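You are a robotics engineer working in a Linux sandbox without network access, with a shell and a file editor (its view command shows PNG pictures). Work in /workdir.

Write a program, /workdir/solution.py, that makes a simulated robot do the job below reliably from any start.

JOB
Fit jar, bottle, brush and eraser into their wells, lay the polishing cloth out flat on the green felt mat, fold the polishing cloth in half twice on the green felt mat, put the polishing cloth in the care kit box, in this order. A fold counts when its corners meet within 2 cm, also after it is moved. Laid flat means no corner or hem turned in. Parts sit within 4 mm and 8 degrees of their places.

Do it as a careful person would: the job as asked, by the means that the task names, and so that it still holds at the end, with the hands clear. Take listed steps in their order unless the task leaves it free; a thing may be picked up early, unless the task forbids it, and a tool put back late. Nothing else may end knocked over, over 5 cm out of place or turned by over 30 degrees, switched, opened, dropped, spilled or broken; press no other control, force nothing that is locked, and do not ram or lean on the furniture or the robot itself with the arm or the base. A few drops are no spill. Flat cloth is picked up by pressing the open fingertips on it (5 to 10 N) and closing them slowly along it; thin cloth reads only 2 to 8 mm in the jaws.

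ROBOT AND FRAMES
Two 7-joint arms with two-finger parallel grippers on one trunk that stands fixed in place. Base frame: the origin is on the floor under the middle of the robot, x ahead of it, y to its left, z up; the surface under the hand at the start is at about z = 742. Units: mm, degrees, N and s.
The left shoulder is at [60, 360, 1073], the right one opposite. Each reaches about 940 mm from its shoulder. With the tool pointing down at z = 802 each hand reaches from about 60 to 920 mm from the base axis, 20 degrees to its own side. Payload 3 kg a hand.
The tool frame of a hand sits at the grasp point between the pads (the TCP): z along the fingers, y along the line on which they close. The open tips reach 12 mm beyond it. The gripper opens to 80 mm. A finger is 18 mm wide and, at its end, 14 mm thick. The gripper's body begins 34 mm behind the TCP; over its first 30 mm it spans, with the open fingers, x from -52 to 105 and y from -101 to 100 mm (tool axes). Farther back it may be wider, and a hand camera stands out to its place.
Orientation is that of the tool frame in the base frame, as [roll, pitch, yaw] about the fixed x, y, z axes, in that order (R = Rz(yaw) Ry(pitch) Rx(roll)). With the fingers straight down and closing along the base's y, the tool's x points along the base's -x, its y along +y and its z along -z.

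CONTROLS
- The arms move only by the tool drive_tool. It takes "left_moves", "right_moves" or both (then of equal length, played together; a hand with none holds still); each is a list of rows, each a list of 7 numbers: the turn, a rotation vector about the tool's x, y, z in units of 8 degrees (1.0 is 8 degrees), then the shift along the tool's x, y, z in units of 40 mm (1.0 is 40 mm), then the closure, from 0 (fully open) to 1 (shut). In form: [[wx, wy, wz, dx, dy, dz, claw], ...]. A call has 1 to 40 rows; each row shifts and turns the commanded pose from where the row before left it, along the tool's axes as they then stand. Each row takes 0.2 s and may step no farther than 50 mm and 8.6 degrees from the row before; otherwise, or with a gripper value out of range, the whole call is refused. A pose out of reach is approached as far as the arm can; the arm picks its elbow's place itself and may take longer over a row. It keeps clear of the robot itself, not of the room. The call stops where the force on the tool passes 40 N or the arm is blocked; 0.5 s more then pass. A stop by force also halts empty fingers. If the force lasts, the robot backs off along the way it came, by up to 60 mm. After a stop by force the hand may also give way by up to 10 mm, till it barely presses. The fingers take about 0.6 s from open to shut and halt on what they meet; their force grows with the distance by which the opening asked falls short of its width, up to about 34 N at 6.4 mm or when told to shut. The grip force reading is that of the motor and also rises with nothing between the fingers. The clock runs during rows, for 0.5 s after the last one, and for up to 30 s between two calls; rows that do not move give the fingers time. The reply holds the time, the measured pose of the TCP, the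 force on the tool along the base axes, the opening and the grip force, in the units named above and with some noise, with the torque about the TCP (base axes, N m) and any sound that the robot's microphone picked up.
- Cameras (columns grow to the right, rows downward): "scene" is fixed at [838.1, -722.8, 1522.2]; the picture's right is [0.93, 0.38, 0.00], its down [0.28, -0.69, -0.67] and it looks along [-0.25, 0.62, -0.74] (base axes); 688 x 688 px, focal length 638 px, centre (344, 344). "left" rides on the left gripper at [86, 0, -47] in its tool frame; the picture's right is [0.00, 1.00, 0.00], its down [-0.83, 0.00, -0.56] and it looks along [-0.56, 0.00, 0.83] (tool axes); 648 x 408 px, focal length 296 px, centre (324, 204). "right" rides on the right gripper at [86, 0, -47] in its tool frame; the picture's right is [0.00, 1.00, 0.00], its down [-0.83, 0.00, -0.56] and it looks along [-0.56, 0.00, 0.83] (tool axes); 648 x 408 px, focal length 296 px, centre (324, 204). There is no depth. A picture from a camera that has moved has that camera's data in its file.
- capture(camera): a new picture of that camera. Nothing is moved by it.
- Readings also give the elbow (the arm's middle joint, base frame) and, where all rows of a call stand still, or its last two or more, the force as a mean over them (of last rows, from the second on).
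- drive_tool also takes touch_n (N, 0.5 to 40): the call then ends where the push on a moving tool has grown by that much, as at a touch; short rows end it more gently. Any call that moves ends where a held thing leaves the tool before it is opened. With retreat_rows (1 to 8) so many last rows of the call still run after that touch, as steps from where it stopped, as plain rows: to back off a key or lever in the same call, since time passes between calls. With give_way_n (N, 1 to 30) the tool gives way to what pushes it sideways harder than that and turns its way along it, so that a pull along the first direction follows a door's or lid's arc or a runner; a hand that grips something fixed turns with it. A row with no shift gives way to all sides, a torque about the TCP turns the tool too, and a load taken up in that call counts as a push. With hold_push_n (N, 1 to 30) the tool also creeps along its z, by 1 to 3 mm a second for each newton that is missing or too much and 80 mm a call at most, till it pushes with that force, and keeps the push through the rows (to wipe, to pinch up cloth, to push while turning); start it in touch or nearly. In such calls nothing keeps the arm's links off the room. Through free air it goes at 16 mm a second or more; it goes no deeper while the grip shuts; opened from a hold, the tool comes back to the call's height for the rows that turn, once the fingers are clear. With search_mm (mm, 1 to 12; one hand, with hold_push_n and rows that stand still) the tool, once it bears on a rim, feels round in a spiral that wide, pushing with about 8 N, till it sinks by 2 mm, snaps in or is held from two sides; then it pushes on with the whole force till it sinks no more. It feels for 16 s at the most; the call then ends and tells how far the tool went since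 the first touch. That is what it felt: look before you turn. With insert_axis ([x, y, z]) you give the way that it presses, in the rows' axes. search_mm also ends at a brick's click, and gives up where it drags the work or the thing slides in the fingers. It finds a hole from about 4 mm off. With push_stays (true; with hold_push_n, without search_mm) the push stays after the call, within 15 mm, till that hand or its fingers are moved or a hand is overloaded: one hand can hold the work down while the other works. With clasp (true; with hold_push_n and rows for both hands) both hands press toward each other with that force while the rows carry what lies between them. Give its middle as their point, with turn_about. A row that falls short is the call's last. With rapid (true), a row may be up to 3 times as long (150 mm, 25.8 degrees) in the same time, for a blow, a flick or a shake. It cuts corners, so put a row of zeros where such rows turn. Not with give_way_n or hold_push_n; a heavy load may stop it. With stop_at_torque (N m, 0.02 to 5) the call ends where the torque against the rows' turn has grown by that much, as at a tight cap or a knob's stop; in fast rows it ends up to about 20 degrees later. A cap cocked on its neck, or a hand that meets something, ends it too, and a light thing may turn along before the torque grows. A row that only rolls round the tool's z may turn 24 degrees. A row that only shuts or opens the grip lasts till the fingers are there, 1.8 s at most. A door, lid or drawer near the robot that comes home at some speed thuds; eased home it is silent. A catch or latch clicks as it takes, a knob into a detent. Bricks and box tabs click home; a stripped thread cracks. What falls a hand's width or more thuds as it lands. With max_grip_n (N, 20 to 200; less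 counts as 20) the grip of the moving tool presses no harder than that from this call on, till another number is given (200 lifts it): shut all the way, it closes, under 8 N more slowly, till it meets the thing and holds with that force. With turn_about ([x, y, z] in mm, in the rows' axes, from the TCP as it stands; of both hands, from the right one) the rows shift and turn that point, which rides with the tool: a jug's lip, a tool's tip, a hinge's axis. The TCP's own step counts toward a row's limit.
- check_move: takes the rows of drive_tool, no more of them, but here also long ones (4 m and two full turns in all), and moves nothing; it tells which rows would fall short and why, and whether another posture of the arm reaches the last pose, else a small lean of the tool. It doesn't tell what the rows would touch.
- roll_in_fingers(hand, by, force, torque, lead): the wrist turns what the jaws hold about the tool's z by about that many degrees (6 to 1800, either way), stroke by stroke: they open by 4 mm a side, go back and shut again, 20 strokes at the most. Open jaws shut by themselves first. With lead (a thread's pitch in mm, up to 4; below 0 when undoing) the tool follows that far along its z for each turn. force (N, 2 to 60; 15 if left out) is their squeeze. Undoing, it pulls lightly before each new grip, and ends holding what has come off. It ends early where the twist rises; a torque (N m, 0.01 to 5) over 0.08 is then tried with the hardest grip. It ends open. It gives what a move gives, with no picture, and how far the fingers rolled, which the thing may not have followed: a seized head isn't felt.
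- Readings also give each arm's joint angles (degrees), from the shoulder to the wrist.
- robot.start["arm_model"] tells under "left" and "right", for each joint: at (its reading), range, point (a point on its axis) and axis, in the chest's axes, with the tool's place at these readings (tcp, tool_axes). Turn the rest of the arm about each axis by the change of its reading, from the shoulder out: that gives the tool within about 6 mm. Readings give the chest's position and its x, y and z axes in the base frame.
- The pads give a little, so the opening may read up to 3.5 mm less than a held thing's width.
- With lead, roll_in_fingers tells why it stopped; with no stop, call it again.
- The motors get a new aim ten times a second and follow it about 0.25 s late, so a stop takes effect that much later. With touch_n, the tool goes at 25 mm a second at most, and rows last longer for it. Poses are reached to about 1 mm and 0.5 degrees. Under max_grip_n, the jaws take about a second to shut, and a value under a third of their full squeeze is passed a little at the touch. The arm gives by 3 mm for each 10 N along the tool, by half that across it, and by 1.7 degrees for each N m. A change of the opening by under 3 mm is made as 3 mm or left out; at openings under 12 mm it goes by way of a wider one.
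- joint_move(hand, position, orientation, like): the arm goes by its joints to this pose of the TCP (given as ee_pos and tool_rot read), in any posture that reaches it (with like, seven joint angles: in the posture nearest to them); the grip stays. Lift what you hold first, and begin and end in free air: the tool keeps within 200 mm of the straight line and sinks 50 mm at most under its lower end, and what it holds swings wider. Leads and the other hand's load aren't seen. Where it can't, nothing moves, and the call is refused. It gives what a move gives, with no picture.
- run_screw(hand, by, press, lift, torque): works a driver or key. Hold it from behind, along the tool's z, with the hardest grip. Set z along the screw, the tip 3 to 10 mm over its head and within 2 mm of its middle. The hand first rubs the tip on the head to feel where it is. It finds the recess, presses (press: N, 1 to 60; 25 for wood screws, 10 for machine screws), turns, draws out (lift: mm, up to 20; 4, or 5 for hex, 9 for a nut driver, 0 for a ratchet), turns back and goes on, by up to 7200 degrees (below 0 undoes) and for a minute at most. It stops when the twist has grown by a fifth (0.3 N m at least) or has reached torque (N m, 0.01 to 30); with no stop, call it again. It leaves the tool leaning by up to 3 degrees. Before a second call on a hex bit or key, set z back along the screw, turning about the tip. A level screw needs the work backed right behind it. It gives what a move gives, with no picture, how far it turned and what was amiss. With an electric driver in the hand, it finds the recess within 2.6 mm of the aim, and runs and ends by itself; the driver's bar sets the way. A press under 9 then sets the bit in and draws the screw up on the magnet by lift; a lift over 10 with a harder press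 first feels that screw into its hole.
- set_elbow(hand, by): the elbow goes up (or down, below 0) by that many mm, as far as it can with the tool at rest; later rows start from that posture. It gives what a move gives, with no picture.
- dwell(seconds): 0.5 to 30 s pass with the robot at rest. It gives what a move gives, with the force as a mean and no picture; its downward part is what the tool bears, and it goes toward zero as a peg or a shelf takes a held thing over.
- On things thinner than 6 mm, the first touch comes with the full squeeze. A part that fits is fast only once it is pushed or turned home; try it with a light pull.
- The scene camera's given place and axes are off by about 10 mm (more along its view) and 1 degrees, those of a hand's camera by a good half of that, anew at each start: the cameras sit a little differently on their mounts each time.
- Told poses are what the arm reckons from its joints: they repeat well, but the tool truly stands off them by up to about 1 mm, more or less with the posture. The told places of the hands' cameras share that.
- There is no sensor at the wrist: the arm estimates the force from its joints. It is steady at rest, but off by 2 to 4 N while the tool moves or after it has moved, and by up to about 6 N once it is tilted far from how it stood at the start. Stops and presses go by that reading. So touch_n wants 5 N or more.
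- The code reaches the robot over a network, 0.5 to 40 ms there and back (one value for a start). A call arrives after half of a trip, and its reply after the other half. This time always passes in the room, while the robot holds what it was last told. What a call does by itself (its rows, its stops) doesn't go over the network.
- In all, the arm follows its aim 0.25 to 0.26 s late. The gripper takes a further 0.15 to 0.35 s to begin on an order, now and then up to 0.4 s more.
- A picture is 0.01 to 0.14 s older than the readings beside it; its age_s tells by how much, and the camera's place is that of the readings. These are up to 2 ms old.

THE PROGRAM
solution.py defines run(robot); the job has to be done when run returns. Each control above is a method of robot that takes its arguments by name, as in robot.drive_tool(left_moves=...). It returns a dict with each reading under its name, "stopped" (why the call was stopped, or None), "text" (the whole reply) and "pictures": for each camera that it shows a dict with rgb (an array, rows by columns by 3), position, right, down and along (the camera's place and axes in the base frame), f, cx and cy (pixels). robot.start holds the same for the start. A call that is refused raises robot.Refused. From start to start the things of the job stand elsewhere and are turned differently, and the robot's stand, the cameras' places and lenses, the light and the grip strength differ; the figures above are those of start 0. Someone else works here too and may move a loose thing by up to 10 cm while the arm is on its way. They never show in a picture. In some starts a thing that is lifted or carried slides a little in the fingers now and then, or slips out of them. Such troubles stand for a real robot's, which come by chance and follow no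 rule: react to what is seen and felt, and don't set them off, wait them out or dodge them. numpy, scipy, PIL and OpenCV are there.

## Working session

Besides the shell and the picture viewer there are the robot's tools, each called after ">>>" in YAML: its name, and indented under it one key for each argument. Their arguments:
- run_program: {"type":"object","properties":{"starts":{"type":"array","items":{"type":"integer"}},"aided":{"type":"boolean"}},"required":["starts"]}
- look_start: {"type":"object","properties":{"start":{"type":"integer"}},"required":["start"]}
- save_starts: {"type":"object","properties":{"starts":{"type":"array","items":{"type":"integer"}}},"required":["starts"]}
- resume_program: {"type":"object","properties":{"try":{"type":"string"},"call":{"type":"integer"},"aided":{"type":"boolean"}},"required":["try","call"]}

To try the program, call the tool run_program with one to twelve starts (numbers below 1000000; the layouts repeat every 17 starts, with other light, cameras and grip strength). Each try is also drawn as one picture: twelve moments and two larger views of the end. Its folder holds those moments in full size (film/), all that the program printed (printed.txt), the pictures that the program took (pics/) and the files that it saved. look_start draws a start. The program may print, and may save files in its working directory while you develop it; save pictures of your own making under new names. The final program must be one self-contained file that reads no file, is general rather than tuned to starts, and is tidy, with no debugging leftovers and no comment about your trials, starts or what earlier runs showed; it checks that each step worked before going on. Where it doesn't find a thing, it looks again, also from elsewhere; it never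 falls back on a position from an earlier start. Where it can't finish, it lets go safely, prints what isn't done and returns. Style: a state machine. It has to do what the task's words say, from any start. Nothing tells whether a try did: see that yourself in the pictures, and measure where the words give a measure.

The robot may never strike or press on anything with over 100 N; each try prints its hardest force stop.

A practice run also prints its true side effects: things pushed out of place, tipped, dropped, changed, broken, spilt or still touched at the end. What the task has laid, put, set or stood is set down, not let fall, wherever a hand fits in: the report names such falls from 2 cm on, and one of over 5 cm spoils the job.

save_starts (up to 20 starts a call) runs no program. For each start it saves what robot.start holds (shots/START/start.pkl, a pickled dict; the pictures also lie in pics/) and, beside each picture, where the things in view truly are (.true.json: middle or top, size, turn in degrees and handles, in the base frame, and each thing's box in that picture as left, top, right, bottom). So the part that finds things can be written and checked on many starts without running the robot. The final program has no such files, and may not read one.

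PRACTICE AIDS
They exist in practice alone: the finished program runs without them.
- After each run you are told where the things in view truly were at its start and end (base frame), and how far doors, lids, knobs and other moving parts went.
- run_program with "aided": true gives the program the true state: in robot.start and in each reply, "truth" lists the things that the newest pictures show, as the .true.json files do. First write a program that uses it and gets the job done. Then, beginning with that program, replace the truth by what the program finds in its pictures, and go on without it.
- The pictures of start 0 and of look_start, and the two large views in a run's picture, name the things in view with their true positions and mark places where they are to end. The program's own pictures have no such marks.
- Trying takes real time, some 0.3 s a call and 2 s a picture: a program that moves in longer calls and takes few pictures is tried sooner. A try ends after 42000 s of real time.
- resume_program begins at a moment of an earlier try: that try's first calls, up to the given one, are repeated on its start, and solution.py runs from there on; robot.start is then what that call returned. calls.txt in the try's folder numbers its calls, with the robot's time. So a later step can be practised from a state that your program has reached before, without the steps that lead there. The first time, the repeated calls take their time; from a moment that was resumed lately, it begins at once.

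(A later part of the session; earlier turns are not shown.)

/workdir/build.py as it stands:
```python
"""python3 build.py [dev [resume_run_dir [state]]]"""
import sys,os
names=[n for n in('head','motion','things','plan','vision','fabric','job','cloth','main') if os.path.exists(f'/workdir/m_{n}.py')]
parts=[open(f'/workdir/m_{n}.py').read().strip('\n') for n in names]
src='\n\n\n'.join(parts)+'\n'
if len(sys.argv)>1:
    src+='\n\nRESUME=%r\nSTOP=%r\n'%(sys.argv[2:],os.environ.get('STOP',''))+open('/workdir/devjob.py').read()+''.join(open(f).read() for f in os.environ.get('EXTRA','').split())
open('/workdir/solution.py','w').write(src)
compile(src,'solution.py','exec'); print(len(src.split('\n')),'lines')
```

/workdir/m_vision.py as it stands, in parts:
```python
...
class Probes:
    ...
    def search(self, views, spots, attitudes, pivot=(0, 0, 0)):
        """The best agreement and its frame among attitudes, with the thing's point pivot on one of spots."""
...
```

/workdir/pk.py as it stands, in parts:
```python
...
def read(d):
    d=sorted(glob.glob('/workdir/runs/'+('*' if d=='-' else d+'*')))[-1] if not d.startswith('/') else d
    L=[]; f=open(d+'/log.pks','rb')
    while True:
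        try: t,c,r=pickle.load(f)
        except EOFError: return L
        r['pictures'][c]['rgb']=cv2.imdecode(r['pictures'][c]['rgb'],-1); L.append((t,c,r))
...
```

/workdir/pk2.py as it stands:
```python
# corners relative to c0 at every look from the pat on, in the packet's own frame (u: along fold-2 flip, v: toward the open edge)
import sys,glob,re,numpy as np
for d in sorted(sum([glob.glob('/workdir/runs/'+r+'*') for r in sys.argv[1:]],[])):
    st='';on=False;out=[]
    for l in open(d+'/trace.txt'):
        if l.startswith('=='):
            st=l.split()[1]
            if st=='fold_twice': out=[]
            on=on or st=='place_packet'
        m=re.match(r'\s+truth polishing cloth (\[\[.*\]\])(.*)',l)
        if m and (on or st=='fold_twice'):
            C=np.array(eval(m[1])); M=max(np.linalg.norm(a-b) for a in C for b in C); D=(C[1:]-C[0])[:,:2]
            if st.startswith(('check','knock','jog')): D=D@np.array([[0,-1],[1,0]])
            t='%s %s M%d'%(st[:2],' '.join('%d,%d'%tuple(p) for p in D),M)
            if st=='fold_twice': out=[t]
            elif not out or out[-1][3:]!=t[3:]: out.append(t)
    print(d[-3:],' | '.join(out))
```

```bash
cd /workdir; cp solution.py keep_108.py; ls runs/108_start1006; head -c 1500 runs/108_start1006/calls.txt; echo; for s in 1002 1004 1006; do echo == $s; grep -n -i "force\|passed" runs/108_start$s/calls.txt | head; done; cat runs/108_start1006/printed.txt
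```

```text
calls.txt
film
film.png
pics
printed.txt
solution.py
1 0.8 s drive_tool
2 2.4 s drive_tool
3 2.5 s capture
4 2.5 s capture
5 3.2 s drive_tool
6 4.7 s drive_tool
7 4.7 s capture
8 4.8 s capture
9 6.5 s drive_tool
10 9.6 s drive_tool
11 9.6 s capture
12 9.7 s capture
13 10.4 s drive_tool
14 13.3 s drive_tool
15 13.3 s capture
16 13.4 s capture
17 14.1 s drive_tool
18 16.9 s drive_tool
19 16.9 s capture
20 16.9 s capture
21 24.1 s drive_tool
22 26.3 s drive_tool
23 27.0 s drive_tool
24 30.7 s drive_tool
25 30.7 s capture
26 32.1 s drive_tool
27 32.1 s capture
28 32.9 s drive_tool
29 34.6 s drive_tool
30 36.5 s drive_tool
31 36.5 s capture
32 41.4 s drive_tool
33 41.4 s capture
34 42.6 s drive_tool
35 43.6 s drive_tool
36 44.5 s drive_tool
37 45.4 s drive_tool
38 46.4 s drive_tool
39 47.3 s drive_tool
40 48.6 s drive_tool
41 50.1 s drive_tool
42 51.7 s drive_tool
43 53.4 s drive_tool
44 53.4 s capture
45 54.5 s drive_tool
46 56.7 s drive_tool
47 56.7 s capture
48 57.9 s drive_tool
49 57.9 s capture
50 58.8 s drive_tool
51 60.6 s drive_tool
52 61.5 s drive_tool
53 63.4 s drive_tool
54 63.4 s capture
55 67.8 s drive_tool
56 67.9 s capture
57 69.1 s drive_tool
58 70.0 s drive_tool
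59 70.9 s drive_tool
60 71.9 s drive_tool
61 73.2 s drive_tool
62 74.9 s drive_tool
63 76.5 s drive_tool
64 78.0 s drive_tool
65 78.1 s capture
66 78.8 s drive_tool
67 80.9 s drive_tool
68 81.0 s capture
69 82.3 s drive_tool
70 82.3 s capture
71 83.1 s drive_tool
72 84.8 s drive_tool
73 86.5 s drive_tool
74 92.3 s drive_tool
75 92.3 s capture
76 93.5 s drive
== 1002
== 1004
== 1006
Done.
```

View /workdir/runs/108_start1000/film.png

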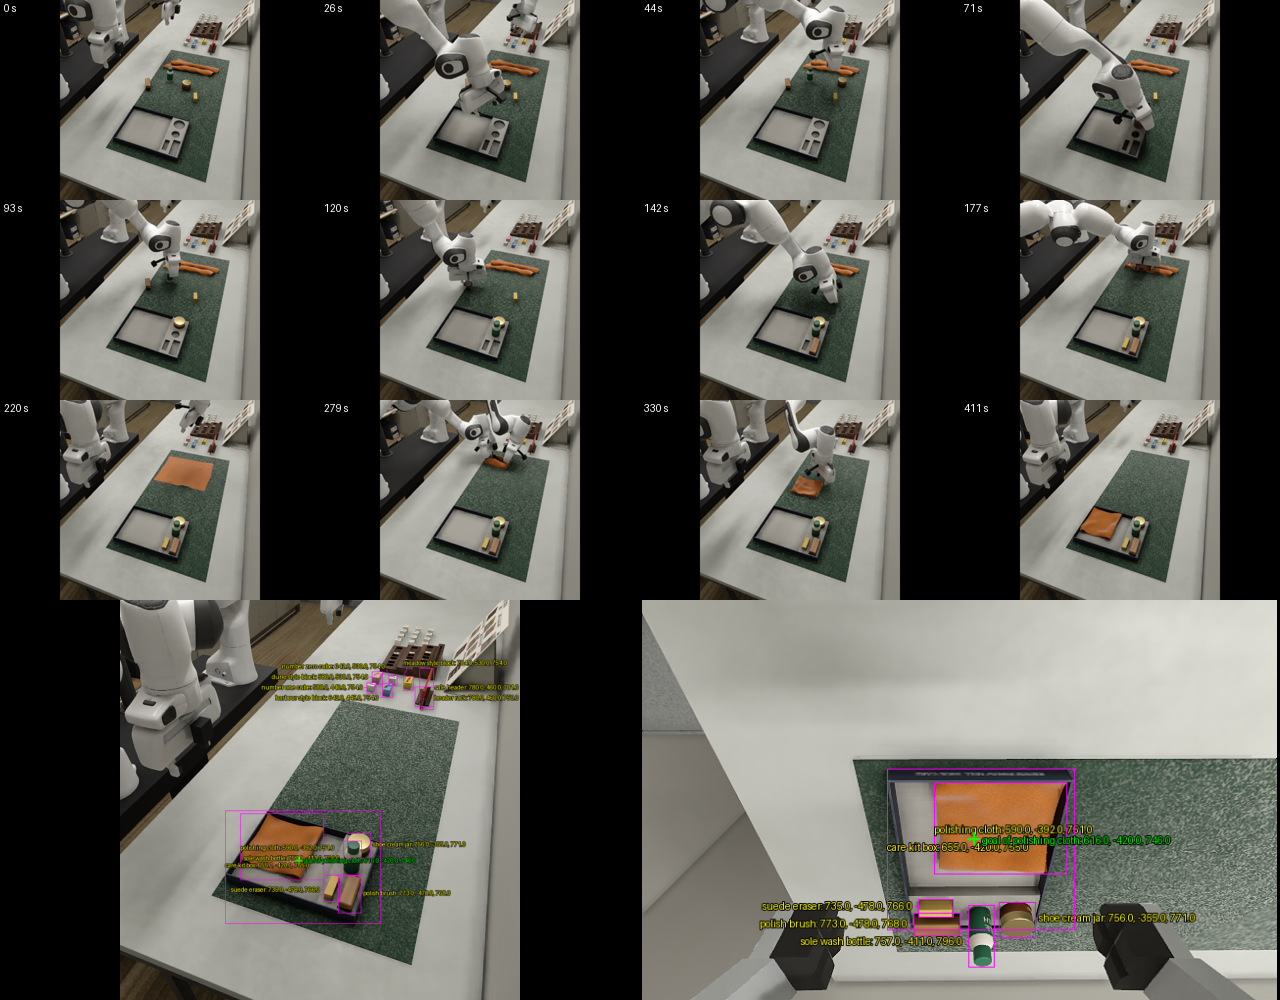

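```bash
cd /workdir; cat > rep.py <<'E'
# python3 rep.py RUN...: one line a try: states, fold-1 pair gaps, scoop openings, spreads on the mat and in the box, force stops
import sys,glob,re,numpy as np
from itertools import groupby
AB={'smooth_cloth':'sm','centre_cloth':'ce','fold_once':'F1','fold_twice':'F2','free_corner':'CORNER','place_strip':'ps','place_packet':'pp','take_packet':'tp','stow_packet':'st','check_packet':'ck','check_parts':'cp','inspect_part':'insp','search_part':'SEARCH','stand_part':'stand','take_part':'t','insert_part':'i','square_packet':'sq','jog_packet':'jog','free_part':'FREE'}
for r in sys.argv[1:]:
  for d in sorted(glob.glob('/workdir/runs/'+r+'*'),key=lambda d:int(d.split('start')[-1])):
    st='';S=[];Ms=[];f1=[];F=[];sc=[];shut=0;t=0
    for l in open(d+'/trace.txt'):
        if l.startswith('=='):
            st=l.split()[1]; S.append(st); shut=0
            if st=='fold_twice': Ms=[]
        m=re.match(r'\s+truth polishing cloth (\[\[.*\]\])(.*)',l)
        if m:
            C=np.array(eval(m[1])); D=np.linalg.norm(C[:,None]-C[None],axis=2)
            if st=='place_strip': f1.append('%d/%d'%(D[0,3],D[1,2]))
            elif 'fold_twice' in S and st not in('fold_twice',): Ms.append(AB.get(st,st)+'%d'%D.max())
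        if l.startswith('#') and 't=' in l:
            t=float(re.search(r't=([\d.]+)',l)[1])
            if re.search('passed its|blocked|force on the tool',l.split('|')[0]): F.append(AB.get(st,st)+l.split()[0])
            if st=='fold_twice':
                if "max_grip_n': 20}" in l: shut=1
                elif shut==1: sc.append('/'.join(re.findall(r' o([\d.]+) g',l))); shut=2
    S=[AB.get(s,s) for s in S if s not in('choose_part','let_go','carry_part','study_cloth','survey')]
    P=open(d+'/printed.txt').read(); m=re.search(r'Stopped: (.*)',P); n=re.search(r'Not done: (.*)',P)
    k=next((i for i,s in enumerate(S) if s in('sm','ce','F1')),len(S))
    odd=[s for s in S[:k] if s not in('t','i')]
    seq=' '.join(s+(str(c) if c>1 else '') for s,c in((s,len(list(g))) for s,g in groupby(x for x in S[k:] if x not in('ps','pp','ck','cp','st','sq'))))
    print(d.split('start')[-1],'%ds'%t,'t%d i%d'%(S[:k].count('t'),S[:k].count('i')),*odd,'|',seq,'| f1',*dict.fromkeys(f1[:1]+f1[-1:]),'|',*sc,'|',*Ms,'|',*F,m[1][:60] if m else '', n[1][:40] if n and not m else '')
E
python3 rep.py 105; python3 build.py dev
```

```text
263 374s t4 i4 | sm2 ce F1 F2 tp jog | f1 7/4 8/4 | 6.0/2.7 | pp39 pp39 tp36 ck39 ck42 | i#38 i#76 i#93  
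265 397s t4 i4 | sm2 ce F1 F22 tp jog | f1 13/12 12/13 | 15.0/3.5 2.8/3.5 | pp20 pp17 tp16 ck25 ck15 | i#37 i#59 i#101  
268 400s t5 i4 insp | sm2 ce F1 F2 tp jog | f1 9/5 10/5 | 5.5/3.4 | pp15 pp14 tp15 ck12 ck15 | i#37 i#56 i#97 i#118  
271 412s t5 i5 insp | sm2 ce F1 F2 tp jog | f1 12/9 | 4.9/3.5 | pp16 pp15 tp14 ck12 ck11 | i#56 i#82 i#103 i#124 F2#204  
272 418s t6 i4 stand insp insp | sm2 ce F1 F2 tp jog | f1 9/5 | 5.4/3.2 | pp17 pp15 tp13 ck25 ck11 | stand#33 i#60 i#79 i#96 i#134  
280 409s t4 i5 | sm2 ce F1 F2 tp jog | f1 9/4 9/5 | 5.8/3.5 | pp15 pp15 tp14 ck28 ck16 | i#42 i#47 i#65 i#86 i#103  
282 360s t4 i4 | sm2 ce F1 F2 tp jog | f1 10/6 | 4.9/5.1 | pp20 pp18 tp17 ck22 ck11 | i#39 i#79 i#96  
285 452s t6 i4 insp stand insp | sm2 ce F1 F2 tp jog | f1 8/5 9/5 | 5.8/3.4 | pp15 pp15 tp11 ck22 ck10 | stand#55 i#86 i#104 i#140  
288 420s t4 i5 | sm2 ce F1 F22 tp jog | f1 8/7 8/19 | 15.0/3.7 5.1/4.8 | pp19 pp20 tp17 ck26 ck13 | i#39 i#57 i#62 i#78 i#99 tp#261  
289 399s t5 i4 stand insp | sm2 ce F1 F2 tp jog | f1 8/3 | 5.1/3.5 | pp18 pp18 tp16 ck20 ck12 | stand#33 i#61 i#82 i#102 i#120  
297 609s t11 i5 insp insp stand insp insp FREE insp insp stand insp | sm2 ce F1 F2 tp jog | f1 8/3 8/4 | 6.0/3.6 | pp34 pp31 tp14 ck21 ck17 | stand#95 i#144 FREE#171 stand#212 i#240 i#248  
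314 383s t4 i4 | sm2 ce F1 F2 tp jog | f1 9/3 10/5 | 6.2/3.4 | pp13 pp9 tp9 ck17 ck11 | i#38 i#60 i#77 i#96  
1938 lines
```

>>> run_program:
  starts: [1002,1004,1006,315,316,317,318,319,320,321,322,323]
  aided: true

```text
start 1002: the program ran to its end; ended at 556 s after 366 calls; force stops 0; side effects: none; picture: runs/109_start1002/film.png
truly, at the start (base frame, mm): shoe cream jar middle [576.0, -161.0, 763.0], turned -24.0 degrees; sole wash bottle middle [564.0, -26.0, 788.0], turned 89.0 degrees; polish brush middle [755.0, -20.0, 760.0], turned 97.0 degrees; suede eraser middle [730.0, -126.0, 758.0], turned -45.0 degrees; polishing cloth middle [741.0, 130.0, 753.0], its own corners [[636.0, 217.0, 744.0], [563.0, 106.0, 743.0], [849.0, 75.0, 743.0], [914.0, 169.0, 750.0]], 39% lying open; green felt mat top [710.0, -65.0, 742.0], turned 90.0 degrees; care kit box top [616.0, -370.0, 746.0], turned -90.0 degrees; care kit box middle [655.0, -370.0, 755.0], turned -90.0 degrees; harbour style block middle [642.0, 495.0, 754.0], turned -87.0 degrees; number one cube middle [580.0, 490.0, 754.0], turned -96.0 degrees; sale header middle [780.0, 510.0, 781.0], turned -90.0 degrees
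truly, at the end (base frame, mm): shoe cream jar middle [757.0, -304.0, 771.0], turned -29.0 degrees; sole wash bottle middle [758.0, -362.0, 796.0], turned 89.0 degrees; polish brush middle [773.0, -428.0, 768.0], turned -90.0 degrees; suede eraser middle [735.0, -427.0, 766.0], turned -90.0 degrees; polishing cloth middle [589.0, -342.0, 750.0], its own corners [[519.0, -271.0, 747.0], [519.0, -271.0, 758.0], [516.0, -271.0, 750.0], [516.0, -271.0, 749.0]], 26% lying open; green felt mat top [710.0, -65.0, 742.0], turned 90.0 degrees; care kit box top [616.0, -370.0, 746.0], turned -90.0 degrees; number one cube middle [580.0, 490.0, 754.0], turned -96.0 degrees; dune style block middle [580.0, 580.0, 754.0], turned -90.0 degrees; harbour style block middle [642.0, 495.0, 754.0], turned -87.0 degrees; number zero cube middle [642.0, 580.0, 754.0], turned -82.0 degrees; care kit box middle [655.0, -370.0, 755.0], turned -90.0 degrees; meadow style block middle [704.0, 580.0, 754.0], turned -88.0 degrees; sale header middle [780.0, 510.0, 781.0], turned -90.0 degrees; header rack middle [780.0, 510.0, 750.0], turned -90.0 degrees
inspect_part inspect_part inspect_part inspect_part stand_part inspect_part inspect_part smooth_cloth smooth_cloth centre_cloth fold_once fold_twice square_packet take_packet stow_packet check_packet jog_packet check_packet check_parts Done.

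start 1004: the program ran to its end; ended at 536 s after 354 calls; force stops 0; side effects: none; picture: runs/109_start1004/film.png
truly, at the start (base frame, mm): shoe cream jar middle [771.0, 137.0, 763.0], turned 8.0 degrees; sole wash bottle middle [644.0, 92.0, 788.0], turned 176.0 degrees; polish brush middle [727.0, -63.0, 760.0], turned -42.0 degrees; suede eraser middle [636.0, -26.0, 758.0], turned 113.0 degrees; polishing cloth middle [732.0, 289.0, 753.0], its own corners [[635.0, 385.0, 744.0], [553.0, 282.0, 743.0], [834.0, 224.0, 743.0], [907.0, 314.0, 749.0]], 39% lying open; green felt mat top [710.0, 35.0, 742.0], turned 90.0 degrees; care kit box top [616.0, -270.0, 746.0], turned -90.0 degrees; care kit box middle [655.0, -270.0, 755.0], turned -90.0 degrees; number one cube middle [580.0, 590.0, 754.0], turned -96.0 degrees; harbour style block middle [642.0, 595.0, 754.0], turned -87.0 degrees; sale header middle [780.0, 610.0, 781.0], turned -90.0 degrees
truly, at the end (base frame, mm): shoe cream jar middle [758.0, -204.0, 771.0], turned 92.0 degrees; sole wash bottle middle [758.0, -263.0, 796.0], turned 175.0 degrees; polish brush middle [773.0, -328.0, 768.0], turned -91.0 degrees; suede eraser middle [736.0, -328.0, 766.0], turned 90.0 degrees; polishing cloth middle [594.0, -243.0, 752.0], its own corners [[532.0, -171.0, 747.0], [521.0, -172.0, 759.0], [519.0, -171.0, 758.0], [524.0, -172.0, 749.0]], 25% lying open; green felt mat top [710.0, 35.0, 742.0], turned 90.0 degrees; care kit box top [616.0, -270.0, 746.0], turned -90.0 degrees; number one cube middle [580.0, 590.0, 754.0], turned -96.0 degrees; harbour style block middle [642.0, 595.0, 754.0], turned -87.0 degrees; dune style block middle [580.0, 680.0, 754.0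], turned -90.0 degrees; care kit box middle [655.0, -270.0, 755.0], turned -90.0 degrees; number zero cube middle [642.0, 680.0, 754.0], turned -82.0 degrees
inspect_part stand_part inspect_part inspect_part stand_part inspect_part smooth_cloth smooth_cloth centre_cloth fold_once fold_twice square_packet take_packet stow_packet check_packet jog_packet check_packet check_parts Done.

start 1006: the program ran to its end; ended at 399 s after 254 calls; force stops 0; side effects: none; picture: runs/109_start1006/film.png
truly, at the start (base frame, mm): shoe cream jar middle [721.0, 160.0, 763.0], turned -170.0 degrees; sole wash bottle middle [563.0, -6.0, 788.0], turned 32.0 degrees; polish brush middle [727.0, 20.0, 760.0], turned -111.0 degrees; suede eraser middle [626.0, 75.0, 758.0], turned 134.0 degrees; polishing cloth middle [722.0, 270.0, 753.0], its own corners [[614.0, 352.0, 744.0], [546.0, 240.0, 743.0], [833.0, 219.0, 743.0], [892.0, 317.0, 747.0]], 38% lying open; green felt mat top [710.0, 35.0, 742.0], turned 90.0 degrees; care kit box top [616.0, -270.0, 746.0], turned -90.0 degrees; care kit box middle [655.0, -270.0, 755.0], turned -90.0 degrees; number one cube middle [580.0, 590.0, 754.0], turned -96.0 degrees; harbour style block middle [642.0, 595.0, 754.0], turned -87.0 degrees
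truly, at the end (base frame, mm): shoe cream jar middle [756.0, -204.0, 771.0], turned -170.0 degrees; sole wash bottle middle [757.0, -261.0, 796.0], turned 31.0 degrees; polish brush middle [773.0, -328.0, 768.0], turned -90.0 degrees; suede eraser middle [735.0, -328.0, 766.0], turned 90.0 degrees; polishing cloth middle [589.0, -242.0, 750.0], its own corners [[516.0, -171.0, 747.0], [518.0, -172.0, 756.0], [516.0, -174.0, 755.0], [516.0, -171.0, 749.0]], 27% lying open; green felt mat top [710.0, 35.0, 742.0], turned 90.0 degrees; care kit box top [616.0, -270.0, 746.0], turned -90.0 degrees; care kit box middle [655.0, -270.0, 755.0], turned -90.0 degrees
smooth_cloth smooth_cloth centre_cloth fold_once fold_twice square_packet take_packet stow_packet check_packet jog_packet check_packet check_parts Done.

start 315: the program ran to its end; ended at 453 s after 309 calls; force stops 0; side effects: none; picture: runs/109_start315/film.png
truly, at the start (base frame, mm): shoe cream jar middle [517.0, 16.0, 763.0], turned 84.0 degrees; sole wash bottle middle [618.0, -121.0, 788.0], turned 137.0 degrees; polish brush middle [494.0, -106.0, 760.0], turned -112.0 degrees; suede eraser middle [749.0, -63.0, 758.0], turned -34.0 degrees; polishing cloth middle [725.0, 167.0, 753.0], its own corners [[631.0, 264.0, 744.0], [546.0, 163.0, 743.0], [826.0, 99.0, 743.0], [900.0, 189.0, 748.0]], 39% lying open; green felt mat top [710.0, -115.0, 742.0], turned 90.0 degrees; care kit box top [616.0, -420.0, 746.0], turned -90.0 degrees; care kit box middle [655.0, -420.0, 755.0], turned -90.0 degrees
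truly, at the end (base frame, mm): shoe cream jar middle [768.0, -358.0, 771.0], turned 98.0 degrees; sole wash bottle middle [765.0, -417.0, 796.0], turned 73.0 degrees; polish brush middle [779.0, -484.0, 768.0], turned -91.0 degrees; suede eraser middle [741.0, -482.0, 766.0], turned -92.0 degrees; polishing cloth middle [600.0, -395.0, 754.0], its own corners [[527.0, -320.0, 747.0], [557.0, -320.0, 752.0], [527.0, -321.0, 751.0], [527.0, -324.0, 749.0]], 23% lying open; green felt mat top [710.0, -115.0, 742.0], turned 90.0 degrees; care kit box top [624.0, -421.0, 746.0], turned -92.0 degrees; number one cube middle [580.0, 440.0, 754.0], turned -96.0 degrees; dune style block middle [580.0, 530.0, 754.0], turned -90.0 degrees; harbour style block middle [642.0, 445.0, 754.0], turned -87.0 degrees; number zero cube middle [642.0, 530.0, 754.0], turned -82.0 degrees; care kit box middle [663.0, -423.0, 755.0], turned -92.0 degrees; meadow style block middle [704.0, 530.0, 754.0], turned -88.0 degrees; sale header middle [780.0, 460.0, 781.0], turned -90.0 degrees; header rack middle [780.0, 460.0, 750.0], turned -90.0 degrees
inspect_part stand_part inspect_part stand_part inspect_part smooth_cloth smooth_cloth centre_cloth fold_once fold_twice square_packet take_packet stow_packet check_packet jog_packet check_packet check_parts Done.

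start 316: the program ran to its end; ended at 374 s after 258 calls; force stops 0; side effects: none; picture: runs/109_start316/film.png
truly, at the start (base frame, mm): shoe cream jar middle [737.0, -102.0, 763.0], turned 55.0 degrees; sole wash bottle middle [649.0, -152.0, 788.0], turned -33.0 degrees; polish brush middle [583.0, -143.0, 760.0], turned -86.0 degrees; suede eraser middle [587.0, -61.0, 758.0], turned -165.0 degrees; polishing cloth middle [727.0, 243.0, 753.0], its own corners [[623.0, 332.0, 744.0], [550.0, 220.0, 743.0], [834.0, 187.0, 743.0], [899.0, 280.0, 749.0]], 39% lying open; green felt mat top [710.0, -15.0, 742.0], turned 90.0 degrees; care kit box top [616.0, -320.0, 746.0], turned -90.0 degrees; care kit box middle [655.0, -320.0, 755.0], turned -90.0 degrees; number one cube middle [580.0, 540.0, 754.0], turned -96.0 degrees; harbour style block middle [642.0, 545.0, 754.0], turned -87.0 degrees; sale header middle [780.0, 560.0, 781.0], turned -90.0 degrees
truly, at the end (base frame, mm): shoe cream jar middle [757.0, -253.0, 771.0], turned 55.0 degrees; sole wash bottle middle [758.0, -312.0, 796.0], turned -33.0 degrees; polish brush middle [773.0, -377.0, 768.0], turned -90.0 degrees; suede eraser middle [736.0, -378.0, 766.0], turned 90.0 degrees; polishing cloth middle [589.0, -294.0, 752.0], its own corners [[516.0, -225.0, 747.0], [539.0, -221.0, 754.0], [516.0, -223.0, 756.0], [516.0, -221.0, 749.0]], 25% lying open; green felt mat top [710.0, -15.0, 742.0], turned 90.0 degrees; care kit box top [617.0, -320.0, 746.0], turned -90.0 degrees; number one cube middle [580.0, 540.0, 754.0], turned -96.0 degrees; harbour style block middle [642.0, 545.0, 754.0], turned -87.0 degrees; dune style block middle [580.0, 630.0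, 754.0], turned -90.0 degrees; care kit box middle [656.0, -320.0, 755.0], turned -90.0 degrees; number zero cube middle [642.0, 630.0, 754.0], turned -82.0 degrees; meadow style block middle [704.0, 630.0, 754.0], turned -88.0 degrees; sale header middle [780.0, 560.0, 781.0], turned -90.0 degrees
smooth_cloth smooth_cloth centre_cloth fold_once fold_twice square_packet take_packet stow_packet check_packet jog_packet check_packet check_parts Done.

start 317: the program ran to its end; ended at 383 s after 261 calls; force stops 0; side effects: none; picture: runs/109_start317/film.png
truly, at the start (base frame, mm): shoe cream jar middle [764.0, -85.0, 763.0], turned 102.0 degrees; sole wash bottle middle [612.0, 65.0, 788.0], turned -176.0 degrees; polish brush middle [702.0, -8.0, 760.0], turned -34.0 degrees; suede eraser middle [555.0, 120.0, 758.0], turned -164.0 degrees; polishing cloth middle [719.0, 317.0, 753.0], its own corners [[605.0, 392.0, 744.0], [543.0, 277.0, 743.0], [832.0, 273.0, 743.0], [885.0, 377.0, 748.0]], 39% lying open; green felt mat top [710.0, 35.0, 742.0], turned 90.0 degrees; care kit box top [616.0, -270.0, 746.0], turned -90.0 degrees; care kit box middle [655.0, -270.0, 755.0], turned -90.0 degrees; number one cube middle [580.0, 590.0, 754.0], turned -96.0 degrees; harbour style block middle [642.0, 595.0, 754.0], turned -87.0 degrees
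truly, at the end (base frame, mm): shoe cream jar middle [757.0, -205.0, 771.0], turned 102.0 degrees; sole wash bottle middle [756.0, -261.0, 796.0], turned -176.0 degrees; polish brush middle [773.0, -329.0, 768.0], turned -90.0 degrees; suede eraser middle [734.0, -329.0, 766.0], turned 90.0 degrees; polishing cloth middle [589.0, -242.0, 750.0], its own corners [[523.0, -171.0, 747.0], [524.0, -174.0, 756.0], [519.0, -176.0, 753.0], [516.0, -171.0, 748.0]], 27% lying open; green felt mat top [710.0, 35.0, 742.0], turned 90.0 degrees; care kit box top [616.0, -270.0, 746.0], turned -90.0 degrees; number one cube middle [580.0, 590.0, 754.0], turned -96.0 degrees; harbour style block middle [642.0, 595.0, 754.0], turned -87.0 degrees; dune style block middle [580.0, 680.0, 754.0], turned -90.0 degrees; care kit box middle [655.0, -270.0, 755.0], turned -90.0 degrees; number zero cube middle [642.0, 680.0, 754.0], turned -82.0 degrees
smooth_cloth smooth_cloth centre_cloth fold_once fold_twice square_packet take_packet stow_packet check_packet jog_packet check_packet check_parts Done.

start 318: the program ran to its end; ended at 427 s after 289 calls; force stops 0; side effects: none; picture: runs/109_start318/film.png
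truly, at the start (base frame, mm): shoe cream jar middle [666.0, 25.0, 763.0], turned -87.0 degrees; sole wash bottle middle [520.0, -205.0, 788.0], turned 9.0 degrees; polish brush middle [651.0, -115.0, 760.0], turned 160.0 degrees; suede eraser middle [566.0, -117.0, 758.0], turned -175.0 degrees; polishing cloth middle [714.0, 209.0, 753.0], its own corners [[621.0, 310.0, 744.0], [534.0, 209.0, 743.0], [813.0, 140.0, 743.0], [889.0, 227.0, 749.0]], 39% lying open; green felt mat top [710.0, -65.0, 742.0], turned 90.0 degrees; care kit box top [616.0, -370.0, 746.0], turned -90.0 degrees; care kit box middle [655.0, -370.0, 755.0], turned -90.0 degrees
truly, at the end (base frame, mm): shoe cream jar middle [758.0, -304.0, 771.0], turned -87.0 degrees; sole wash bottle middle [758.0, -362.0, 796.0], turned 15.0 degrees; polish brush middle [773.0, -428.0, 768.0], turned -90.0 degrees; suede eraser middle [736.0, -428.0, 766.0], turned 90.0 degrees; polishing cloth middle [589.0, -345.0, 756.0], its own corners [[516.0, -283.0, 747.0], [531.0, -271.0, 751.0], [516.0, -285.0, 750.0], [516.0, -286.0, 749.0]], 22% lying open; green felt mat top [710.0, -65.0, 742.0], turned 90.0 degrees; care kit box top [616.0, -370.0, 746.0], turned -90.0 degrees; number one cube middle [580.0, 490.0, 754.0], turned -96.0 degrees; dune style block middle [580.0, 580.0, 754.0], turned -90.0 degrees; harbour style block middle [642.0, 495.0, 754.0], turned -87.0 degrees; number zero cube middle [642.0, 580.0, 754.0], turned -82.0 degrees; care kit box middle [655.0, -370.0, 755.0], turned -90.0 degrees; meadow style block middle [704.0, 580.0, 754.0], turned -88.0 degrees; sale header middle [780.0, 510.0, 781.0], turned -90.0 degrees; header rack middle [780.0, 510.0, 750.0], turned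 -90.0 degrees
search_part inspect_part smooth_cloth smooth_cloth centre_cloth fold_once fold_twice square_packet take_packet stow_packet check_packet jog_packet check_packet check_parts Done.

start 319: the program ran to its end; ended at 405 s after 276 calls; force stops 0; side effects: none; picture: runs/109_start319/film.png
truly, at the start (base frame, mm): shoe cream jar middle [706.0, 68.0, 763.0], turned 170.0 degrees; sole wash bottle middle [784.0, -79.0, 788.0], turned -11.0 degrees; polish brush middle [726.0, -147.0, 760.0], turned -179.0 degrees; suede eraser middle [636.0, 80.0, 758.0], turned 128.0 degrees; polishing cloth middle [753.0, 277.0, 753.0], its own corners [[628.0, 331.0, 744.0], [587.0, 206.0, 743.0], [872.0, 253.0, 743.0], [907.0, 363.0, 749.0]], 39% lying open; green felt mat top [760.0, -15.0, 742.0], turned 90.0 degrees; care kit box top [666.0, -320.0, 746.0], turned -90.0 degrees; care kit box middle [705.0, -320.0, 755.0], turned -90.0 degrees; number one cube middle [630.0, 540.0, 754.0], turned -96.0 degrees; harbour style block middle [692.0, 545.0, 754.0], turned -87.0 degrees
truly, at the end (base frame, mm): shoe cream jar middle [807.0, -253.0, 771.0], turned 170.0 degrees; sole wash bottle middle [807.0, -312.0, 796.0], turned -11.0 degrees; polish brush middle [823.0, -378.0, 768.0], turned -90.0 degrees; suede eraser middle [786.0, -378.0, 766.0], turned 90.0 degrees; polishing cloth middle [640.0, -293.0, 750.0], its own corners [[574.0, -221.0, 747.0], [579.0, -225.0, 758.0], [570.0, -224.0, 756.0], [566.0, -221.0, 748.0]], 26% lying open; green felt mat top [760.0, -15.0, 742.0], turned 90.0 degrees; care kit box top [666.0, -320.0, 746.0], turned -90.0 degrees; number one cube middle [630.0, 540.0, 754.0], turned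 -96.0 degrees; dune style block middle [630.0, 630.0, 754.0], turned -90.0 degrees; harbour style block middle [692.0, 545.0, 754.0], turned -87.0 degrees; number zero cube middle [692.0, 630.0, 754.0], turned -82.0 degrees; care kit box middle [705.0, -320.0, 755.0], turned -90.0 degrees
smooth_cloth smooth_cloth centre_cloth fold_once fold_twice square_packet take_packet stow_packet check_packet jog_packet check_packet check_parts Done.

start 320: the program ran to its end; ended at 723 s after 479 calls; force stops 4, the hardest at 56 N; side effects: none; picture: runs/109_start320/film.png
truly, at the start (base frame, mm): shoe cream jar middle [715.0, -62.0, 763.0], turned 164.0 degrees; sole wash bottle middle [607.0, -32.0, 788.0], turned -163.0 degrees; polish brush middle [508.0, -128.0, 760.0], turned 117.0 degrees; suede eraser middle [784.0, -142.0, 758.0], turned -76.0 degrees; polishing cloth middle [694.0, 143.0, 753.0], its own corners [[587.0, 227.0, 744.0], [517.0, 114.0, 743.0], [805.0, 93.0, 743.0], [864.0, 192.0, 750.0]], 39% lying open; green felt mat top [710.0, -115.0, 742.0], turned 90.0 degrees; care kit box top [616.0, -420.0, 746.0], turned -90.0 degrees; care kit box middle [655.0, -420.0, 755.0], turned -90.0 degrees; number one cube middle [580.0, 440.0, 754.0], turned -96.0 degrees; harbour style block middle [642.0, 445.0, 754.0], turned -87.0 degrees; sale header middle [780.0, 460.0, 781.0], turned -90.0 degrees; header rack middle [780.0, 460.0, 750.0], turned -90.0 degrees; number zero cube middle [642.0, 530.0, 754.0], turned -82.0 degrees; dune style block middle [580.0, 530.0, 754.0], turned -90.0 degrees; meadow style block middle [704.0, 530.0, 754.0], turned -88.0 degrees
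truly, at the end (base frame, mm): shoe cream jar middle [758.0, -354.0, 771.0], turned 164.0 degrees; sole wash bottle middle [758.0, -412.0, 796.0], turned -163.0 degrees; polish brush middle [774.0, -478.0, 768.0], turned 90.0 degrees; suede eraser middle [735.0, -478.0, 766.0], turned -90.0 degrees; polishing cloth middle [586.0, 99.0, 748.0], its own corners [[657.0, 251.0, 743.0], [615.0, -8.0, 743.0], [633.0, -27.0, 743.0], [666.0, 234.0, 747.0]], 46% lying open; green felt mat top [710.0, -115.0, 742.0], turned 90.0 degrees; care kit box top [616.0, -420.0, 746.0], turned -90.0 degrees; number one cube middle [580.0, 440.0, 754.0], turned -96.0 degrees; care kit box middle [655.0, -420.0, 755.0], turned -90.0 degrees
smooth_cloth smooth_cloth centre_cloth fold_once fold_twice fold_twice fold_twice fold_twice fold_twice fold_twice fold_twice fold_twice fold_twice fold_twice fold_twice fold_twice fold_twice Stopped: place_strip does not succeed.
Not done: fold it a second time, put it in the box.

start 321: the program ran to its end; ended at 486 s after 328 calls; force stops 0; side effects: none; picture: runs/109_start321/film.png
truly, at the start (base frame, mm): shoe cream jar middle [718.0, -70.0, 763.0], turned -51.0 degrees; sole wash bottle middle [577.0, 77.0, 788.0], turned -21.0 degrees; polish brush middle [578.0, -12.0, 760.0], turned -5.0 degrees; suede eraser middle [709.0, 53.0, 758.0], turned -177.0 degrees; polishing cloth middle [725.0, 266.0, 753.0], its own corners [[624.0, 358.0, 744.0], [546.0, 250.0, 743.0], [830.0, 207.0, 743.0], [899.0, 296.0, 750.0]], 39% lying open; green felt mat top [710.0, 35.0, 742.0], turned 90.0 degrees; care kit box top [616.0, -270.0, 746.0], turned -90.0 degrees; care kit box middle [655.0, -270.0, 755.0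], turned -90.0 degrees; number one cube middle [580.0, 590.0, 754.0], turned -96.0 degrees; harbour style block middle [642.0, 595.0, 754.0], turned -87.0 degrees
truly, at the end (base frame, mm): shoe cream jar middle [757.0, -203.0, 771.0], turned -52.0 degrees; sole wash bottle middle [757.0, -261.0, 796.0], turned -22.0 degrees; polish brush middle [773.0, -328.0, 768.0], turned -90.0 degrees; suede eraser middle [734.0, -328.0, 766.0], turned -90.0 degrees; polishing cloth middle [589.0, -242.0, 750.0], its own corners [[520.0, -171.0, 747.0], [521.0, -174.0, 759.0], [517.0, -171.0, 750.0], [516.0, -171.0, 749.0]], 26% lying open; green felt mat top [710.0, 35.0, 742.0], turned 90.0 degrees; care kit box top [616.0, -270.0, 746.0], turned -90.0 degrees; number one cube middle [580.0, 590.0, 754.0], turned -96.0 degrees; harbour style block middle [642.0, 595.0, 754.0], turned -87.0 degrees; dune style block middle [580.0, 680.0, 754.0], turned -90.0 degrees; care kit box middle [655.0, -270.0, 755.0], turned -90.0 degrees
inspect_part inspect_part inspect_part inspect_part smooth_cloth smooth_cloth centre_cloth fold_once fold_twice square_packet take_packet stow_packet check_packet jog_packet check_packet check_parts Done.

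start 322: the program ran to its end; ended at 444 s after 295 calls; force stops 0; side effects: none; picture: runs/109_start322/film.png
truly, at the start (base frame, mm): shoe cream jar middle [576.0, -161.0, 763.0], turned -24.0 degrees; sole wash bottle middle [564.0, -26.0, 788.0], turned 89.0 degrees; polish brush middle [755.0, -20.0, 760.0], turned 97.0 degrees; suede eraser middle [730.0, -127.0, 758.0], turned -45.0 degrees; polishing cloth middle [741.0, 130.0, 753.0], its own corners [[636.0, 217.0, 744.0], [563.0, 106.0, 743.0], [849.0, 75.0, 743.0], [914.0, 169.0, 750.0]], 39% lying open; green felt mat top [710.0, -65.0, 742.0], turned 90.0 degrees; care kit box top [616.0, -370.0, 746.0], turned -90.0 degrees; care kit box middle [655.0, -370.0, 755.0], turned -90.0 degrees; number one cube middle [580.0, 490.0, 754.0], turned -96.0 degrees; harbour style block middle [642.0, 495.0, 754.0], turned -87.0 degrees; sale header middle [780.0, 510.0, 781.0], turned -90.0 degrees
truly, at the end (base frame, mm): shoe cream jar middle [757.0, -305.0, 771.0], turned -21.0 degrees; sole wash bottle middle [758.0, -362.0, 796.0], turned 88.0 degrees; polish brush middle [775.0, -428.0, 768.0], turned 90.0 degrees; suede eraser middle [735.0, -429.0, 766.0], turned -90.0 degrees; polishing cloth middle [594.0, -342.0, 752.0], its own corners [[524.0, -271.0, 747.0], [521.0, -272.0, 758.0], [518.0, -271.0, 758.0], [524.0, -279.0, 749.0]], 27% lying open; green felt mat top [710.0, -65.0, 742.0], turned 90.0 degrees; care kit box top [616.0, -370.0, 746.0], turned -90.0 degrees; number one cube middle [580.0, 490.0, 754.0], turned -96.0 degrees; dune style block middle [580.0, 580.0, 754.0], turned -90.0 degrees; harbour style block middle [642.0, 495.0, 754.0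], turned -87.0 degrees; number zero cube middle [642.0, 580.0, 754.0], turned -82.0 degrees; care kit box middle [655.0, -370.0, 755.0], turned -90.0 degrees; meadow style block middle [704.0, 580.0, 754.0], turned -88.0 degrees; sale header middle [780.0, 510.0, 781.0], turned -90.0 degrees; header rack middle [780.0, 510.0, 750.0], turned -90.0 degrees
inspect_part inspect_part smooth_cloth smooth_cloth centre_cloth fold_once fold_twice square_packet take_packet stow_packet check_packet jog_packet check_packet check_parts Done.

start 323: the program ran to its end; ended at 386 s after 272 calls; force stops 0; side effects: none; picture: runs/109_start323/film.png
truly, at the start (base frame, mm): shoe cream jar middle [779.0, 175.0, 763.0], turned 117.0 degrees; sole wash bottle middle [700.0, -106.0, 788.0], turned -44.0 degrees; polish brush middle [730.0, 13.0, 760.0], turned -164.0 degrees; suede eraser middle [550.0, 39.0, 758.0], turned -73.0 degrees; polishing cloth middle [722.0, 337.0, 753.0], its own corners [[606.0, 411.0, 744.0], [550.0, 291.0, 743.0], [836.0, 297.0, 743.0], [887.0, 400.0, 749.0]], 40% lying open; green felt mat top [710.0, 35.0, 742.0], turned 90.0 degrees; care kit box top [616.0, -270.0, 746.0], turned -90.0 degrees; care kit box middle [655.0, -270.0, 755.0], turned -90.0 degrees; number one cube middle [580.0, 590.0, 754.0], turned -96.0 degrees; harbour style block middle [642.0, 595.0, 754.0], turned -87.0 degrees
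truly, at the end (base frame, mm): shoe cream jar middle [757.0, -205.0, 771.0], turned 96.0 degrees; sole wash bottle middle [758.0, -262.0, 796.0], turned -44.0 degrees; polish brush middle [774.0, -328.0, 768.0], turned -91.0 degrees; suede eraser middle [735.0, -328.0, 766.0], turned -90.0 degrees; polishing cloth middle [589.0, -242.0, 751.0], its own corners [[518.0, -171.0, 747.0], [524.0, -173.0, 762.0], [521.0, -174.0, 760.0], [516.0, -171.0, 749.0]], 27% lying open; green felt mat top [710.0, 35.0, 742.0], turned 90.0 degrees; care kit box top [616.0, -270.0, 746.0], turned -90.0 degrees; number one cube middle [580.0, 590.0, 754.0], turned -96.0 degrees; harbour style block middle [642.0, 595.0, 754.0], turned -87.0 degrees; dune style block middle [580.0, 680.0, 754.0], turned -90.0 degrees; care kit box middle [655.0, -270.0, 755.0], turned -90.0 degrees; number zero cube middle [642.0, 680.0, 754.0], turned -82.0 degrees
stand_part inspect_part smooth_cloth smooth_cloth centre_cloth fold_once fold_twice square_packet take_packet stow_packet check_packet jog_packet check_packet check_parts Done.
```

```bash
cd /workdir; sed -i "s/re.search('passed its|blocked|force on the tool',l.split('|')\[0\])/re.search('passed its|blocked',l.split('|')[0]) and 'touch_n' not in l/" rep.py; python3 rep.py 109; python3 pk2.py 109; grep -h "passed its\|blocked" runs/109_start320/trace.txt | cut -c1-330
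```

```text
315 452s t7 i4 insp stand insp stand insp | sm2 ce F1 F2 tp jog | f1 10/7 | 5.1/3.5 | pp13 pp14 tp11 ck36 ck30 |  
316 374s t4 i4 | sm2 ce F1 F2 tp jog | f1 9/4 | 6.1/3.4 | pp15 pp15 tp13 ck31 ck24 |  
317 383s t4 i4 | sm2 ce F1 F2 tp jog | f1 10/5 | 7.3/7.1 | pp18 pp18 tp14 ck26 ck11 |  
318 427s t4 i4 SEARCH insp | sm2 ce F1 F2 tp jog | f1 7/3 | 6.5/3.4 | pp11 pp11 tp18 ck32 ck21 |  
319 405s t4 i5 | sm2 ce F1 F2 tp jog | f1 8/5 9/5 | 5.9/9.0 | pp15 pp15 tp15 ck31 ck16 |  
320 723s t4 i8 | sm2 ce F1 F213 | f1 9/39 19/20 | 2.9/1.7 4.8/0.5 4.3/0.0 4.1/0.0 4.1/0.0 4.6/0.0 4.3/0.0 4.3/0.0 15.4/0.0 15.4/1.9 15.4/3.6 13.9/4.1 14.4/4.3 | | F2#304 F2#307 F2#369 F2#440 place_strip does not succeed. 
321 486s t8 i4 insp insp insp insp | sm2 ce F1 F2 tp jog | f1 7/3 | 6.2/3.5 | pp15 pp14 tp16 ck25 ck12 |  
322 443s t6 i4 insp insp | sm2 ce F1 F2 tp jog | f1 9/3 | 5.8/13.3 | pp12 pp12 tp16 ck13 ck13 |  
323 386s t5 i4 stand insp | sm2 ce F1 F2 tp jog | f1 9/5 | 5.4/3.7 | pp14 pp15 tp13 ck21 ck16 |  
1002 556s t10 i4 insp insp insp insp stand insp insp | sm2 ce F1 F2 tp jog | f1 9/5 | 5.9/3.2 | pp12 pp11 tp14 ck16 ck11 |  
1004 535s t8 i6 insp stand insp insp stand insp | sm2 ce F1 F2 tp jog | f1 8/5 | 5.6/3.4 | pp15 pp13 tp16 ck12 ck17 |  
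1006 399s t4 i4 | sm2 ce F1 F2 tp jog | f1 9/6 | 5.6/3.4 | pp12 pp13 tp12 ck19 ck9 |  
002 fo -1,-250 1,-251 7,5 M258 | pl 5,3 7,7 8,6 M12 | pl 5,4 6,7 7,6 M11 | ta 0,0 1,1 1,2 M14 | ch -8,-9 -9,-3 -7,-1 M16 | ch 0,0 0,3 0,3 M11
004 fo -13,-250 -7,-251 8,6 M260 | pl -2,9 6,9 7,5 M15 | pl -2,8 6,8 7,4 M13 | ta -3,4 2,4 3,1 M16 | ch -9,2 -6,5 -9,0 M12 | ch -1,11 0,13 -1,8 M17
006 fo 0,-249 3,-250 7,8 M260 | pl 0,4 5,6 7,8 M12 | pl 0,3 4,6 7,8 M13 | ta -4,0 -3,2 1,4 M12 | ch -14,-10 -14,-6 -10,-3 M19 | ch -1,-2 -3,0 0,0 M9
315 fo -13,-250 -15,-251 -2,10 M264 | pl -3,0 1,0 -3,10 M13 | pl 2,-1 2,1 -3,10 M14 | ta -4,-3 -5,3 -3,1 M11 | ch 7,-33 -9,-4 -11,-2 M36 | ch 0,-30 -1,0 -4,0 M30
316 fo -11,-247 -5,-249 7,7 M259 | pl -3,1 2,10 7,8 M15 | pl -2,-1 3,9 7,7 M15 | ta -2,-3 1,7 5,5 M13 | ch 3,-31 -3,-9 -1,-7 M31 | ch 4,-23 2,0 4,0 M24
317 fo 4,-254 7,-253 7,8 M263 | pl -5,-3 -2,2 8,7 M18 | pl -5,-2 -2,2 8,7 M18 | ta -8,-4 -5,-2 1,3 M14 | ch -19,-16 -20,-10 -9,-3 M26 | ch -3,-1 -5,4 0,7 M11
318 fo 1,-251 5,-251 3,6 M259 | pl 2,1 8,6 2,6 M11 | pl 1,3 7,8 1,6 M11 | ta -2,-2 1,2 -1,1 M18 | ch 11,-29 -6,-3 -9,-4 M32 | ch 12,-15 -2,0 -3,0 M21
319 fo 1,-250 6,-251 6,7 M260 | pl 3,-4 7,0 5,8 M15 | pl 3,-5 6,0 5,8 M15 | ta -2,-9 0,-2 0,3 M15 | ch -21,-20 -20,-10 -12,-2 M31 | ch -4,-5 -3,4 0,8 M16
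320 
321 fo -5,-251 0,-252 4,7 M261 | pl -7,3 3,5 5,6 M15 | pl -6,2 3,5 4,6 M14 | ta -7,-3 0,-2 -1,0 M16 | ch -19,-11 -14,-5 -13,-2 M25 | ch -3,-1 0,3 0,4 M12
322 fo -9,-252 -3,-253 7,5 M260 | pl 7,3 11,5 6,4 M12 | pl 7,4 11,6 5,5 M12 | ta 5,5 9,4 2,4 M16 | ch -1,-2 0,1 -10,-3 M13 | ch -1,3 0,6 -8,0 M13
323 fo -13,-251 -15,-251 6,7 M261 | pl 0,-2 3,-1 4,7 M14 | pl 1,-3 3,-1 4,8 M15 | ta -4,-5 -3,-1 1,2 M13 | ch -12,-15 -13,-11 -9,-1 M21 | ch -2,-6 -3,-3 0,2 M16
#304 t=444.4 real 3 n=8 {'max_grip_n': 200} stopped in row 3 (right hand): the force on the tool passed its limit at 56 N (the readings are from after the stop); the commanded pose is now the measured one | l [628.9, -17.1, 757.8] [-177.5, 14.8, -0.3] F[-2.5, 0.4, 0.4] o39.8 g0 | r [517.8, -23.0, 757.6] [178.3, 19.7, -179.9] F[1
#307 t=447.8 real 2 n=3  stopped in row 1 (right hand): the force on the tool passed its limit at 52 N (the readings are from after the stop); the commanded pose is now the measured one | l [628.7, -0.0, 758.7] [-176.5, 14.4, -0.2] F[-1.2, 1.6, 0.4] o15.1 g1 | r [516.9, -2.5, 757.4] [177.4, 20.0, -179.9] F[2.2, 1.5, 4.1] o15.6 g
#369 t=552.9 real 7 n=8 {'max_grip_n': 200} stopped in row 8 (right hand): the force on the tool passed its limit at 52 N (the readings are from after the stop); the commanded pose is now the measured one | l [630.4, -9.2, 758.3] [-176.3, 14.7, -0.1] F[-2.2, 2.6, 2.8] o15.8 g13 | r [519.6, -11.9, 757.3] [177.5, 19.8, -179.8] F[0
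#440 t=663.8 real 3 n=8 {'max_grip_n': 200} stopped in row 3 (right hand): the force on the tool passed its limit at 53 N (the readings are from after the stop); the commanded pose is now the measured one | l [630.8, -24.5, 757.9] [-177.6, 14.3, -1.5] F[-0.3, 2.3, -0.4] o42.0 g0 | r [518.1, -15.6, 757.9] [177.8, 19.9, 179.2] F[1
```

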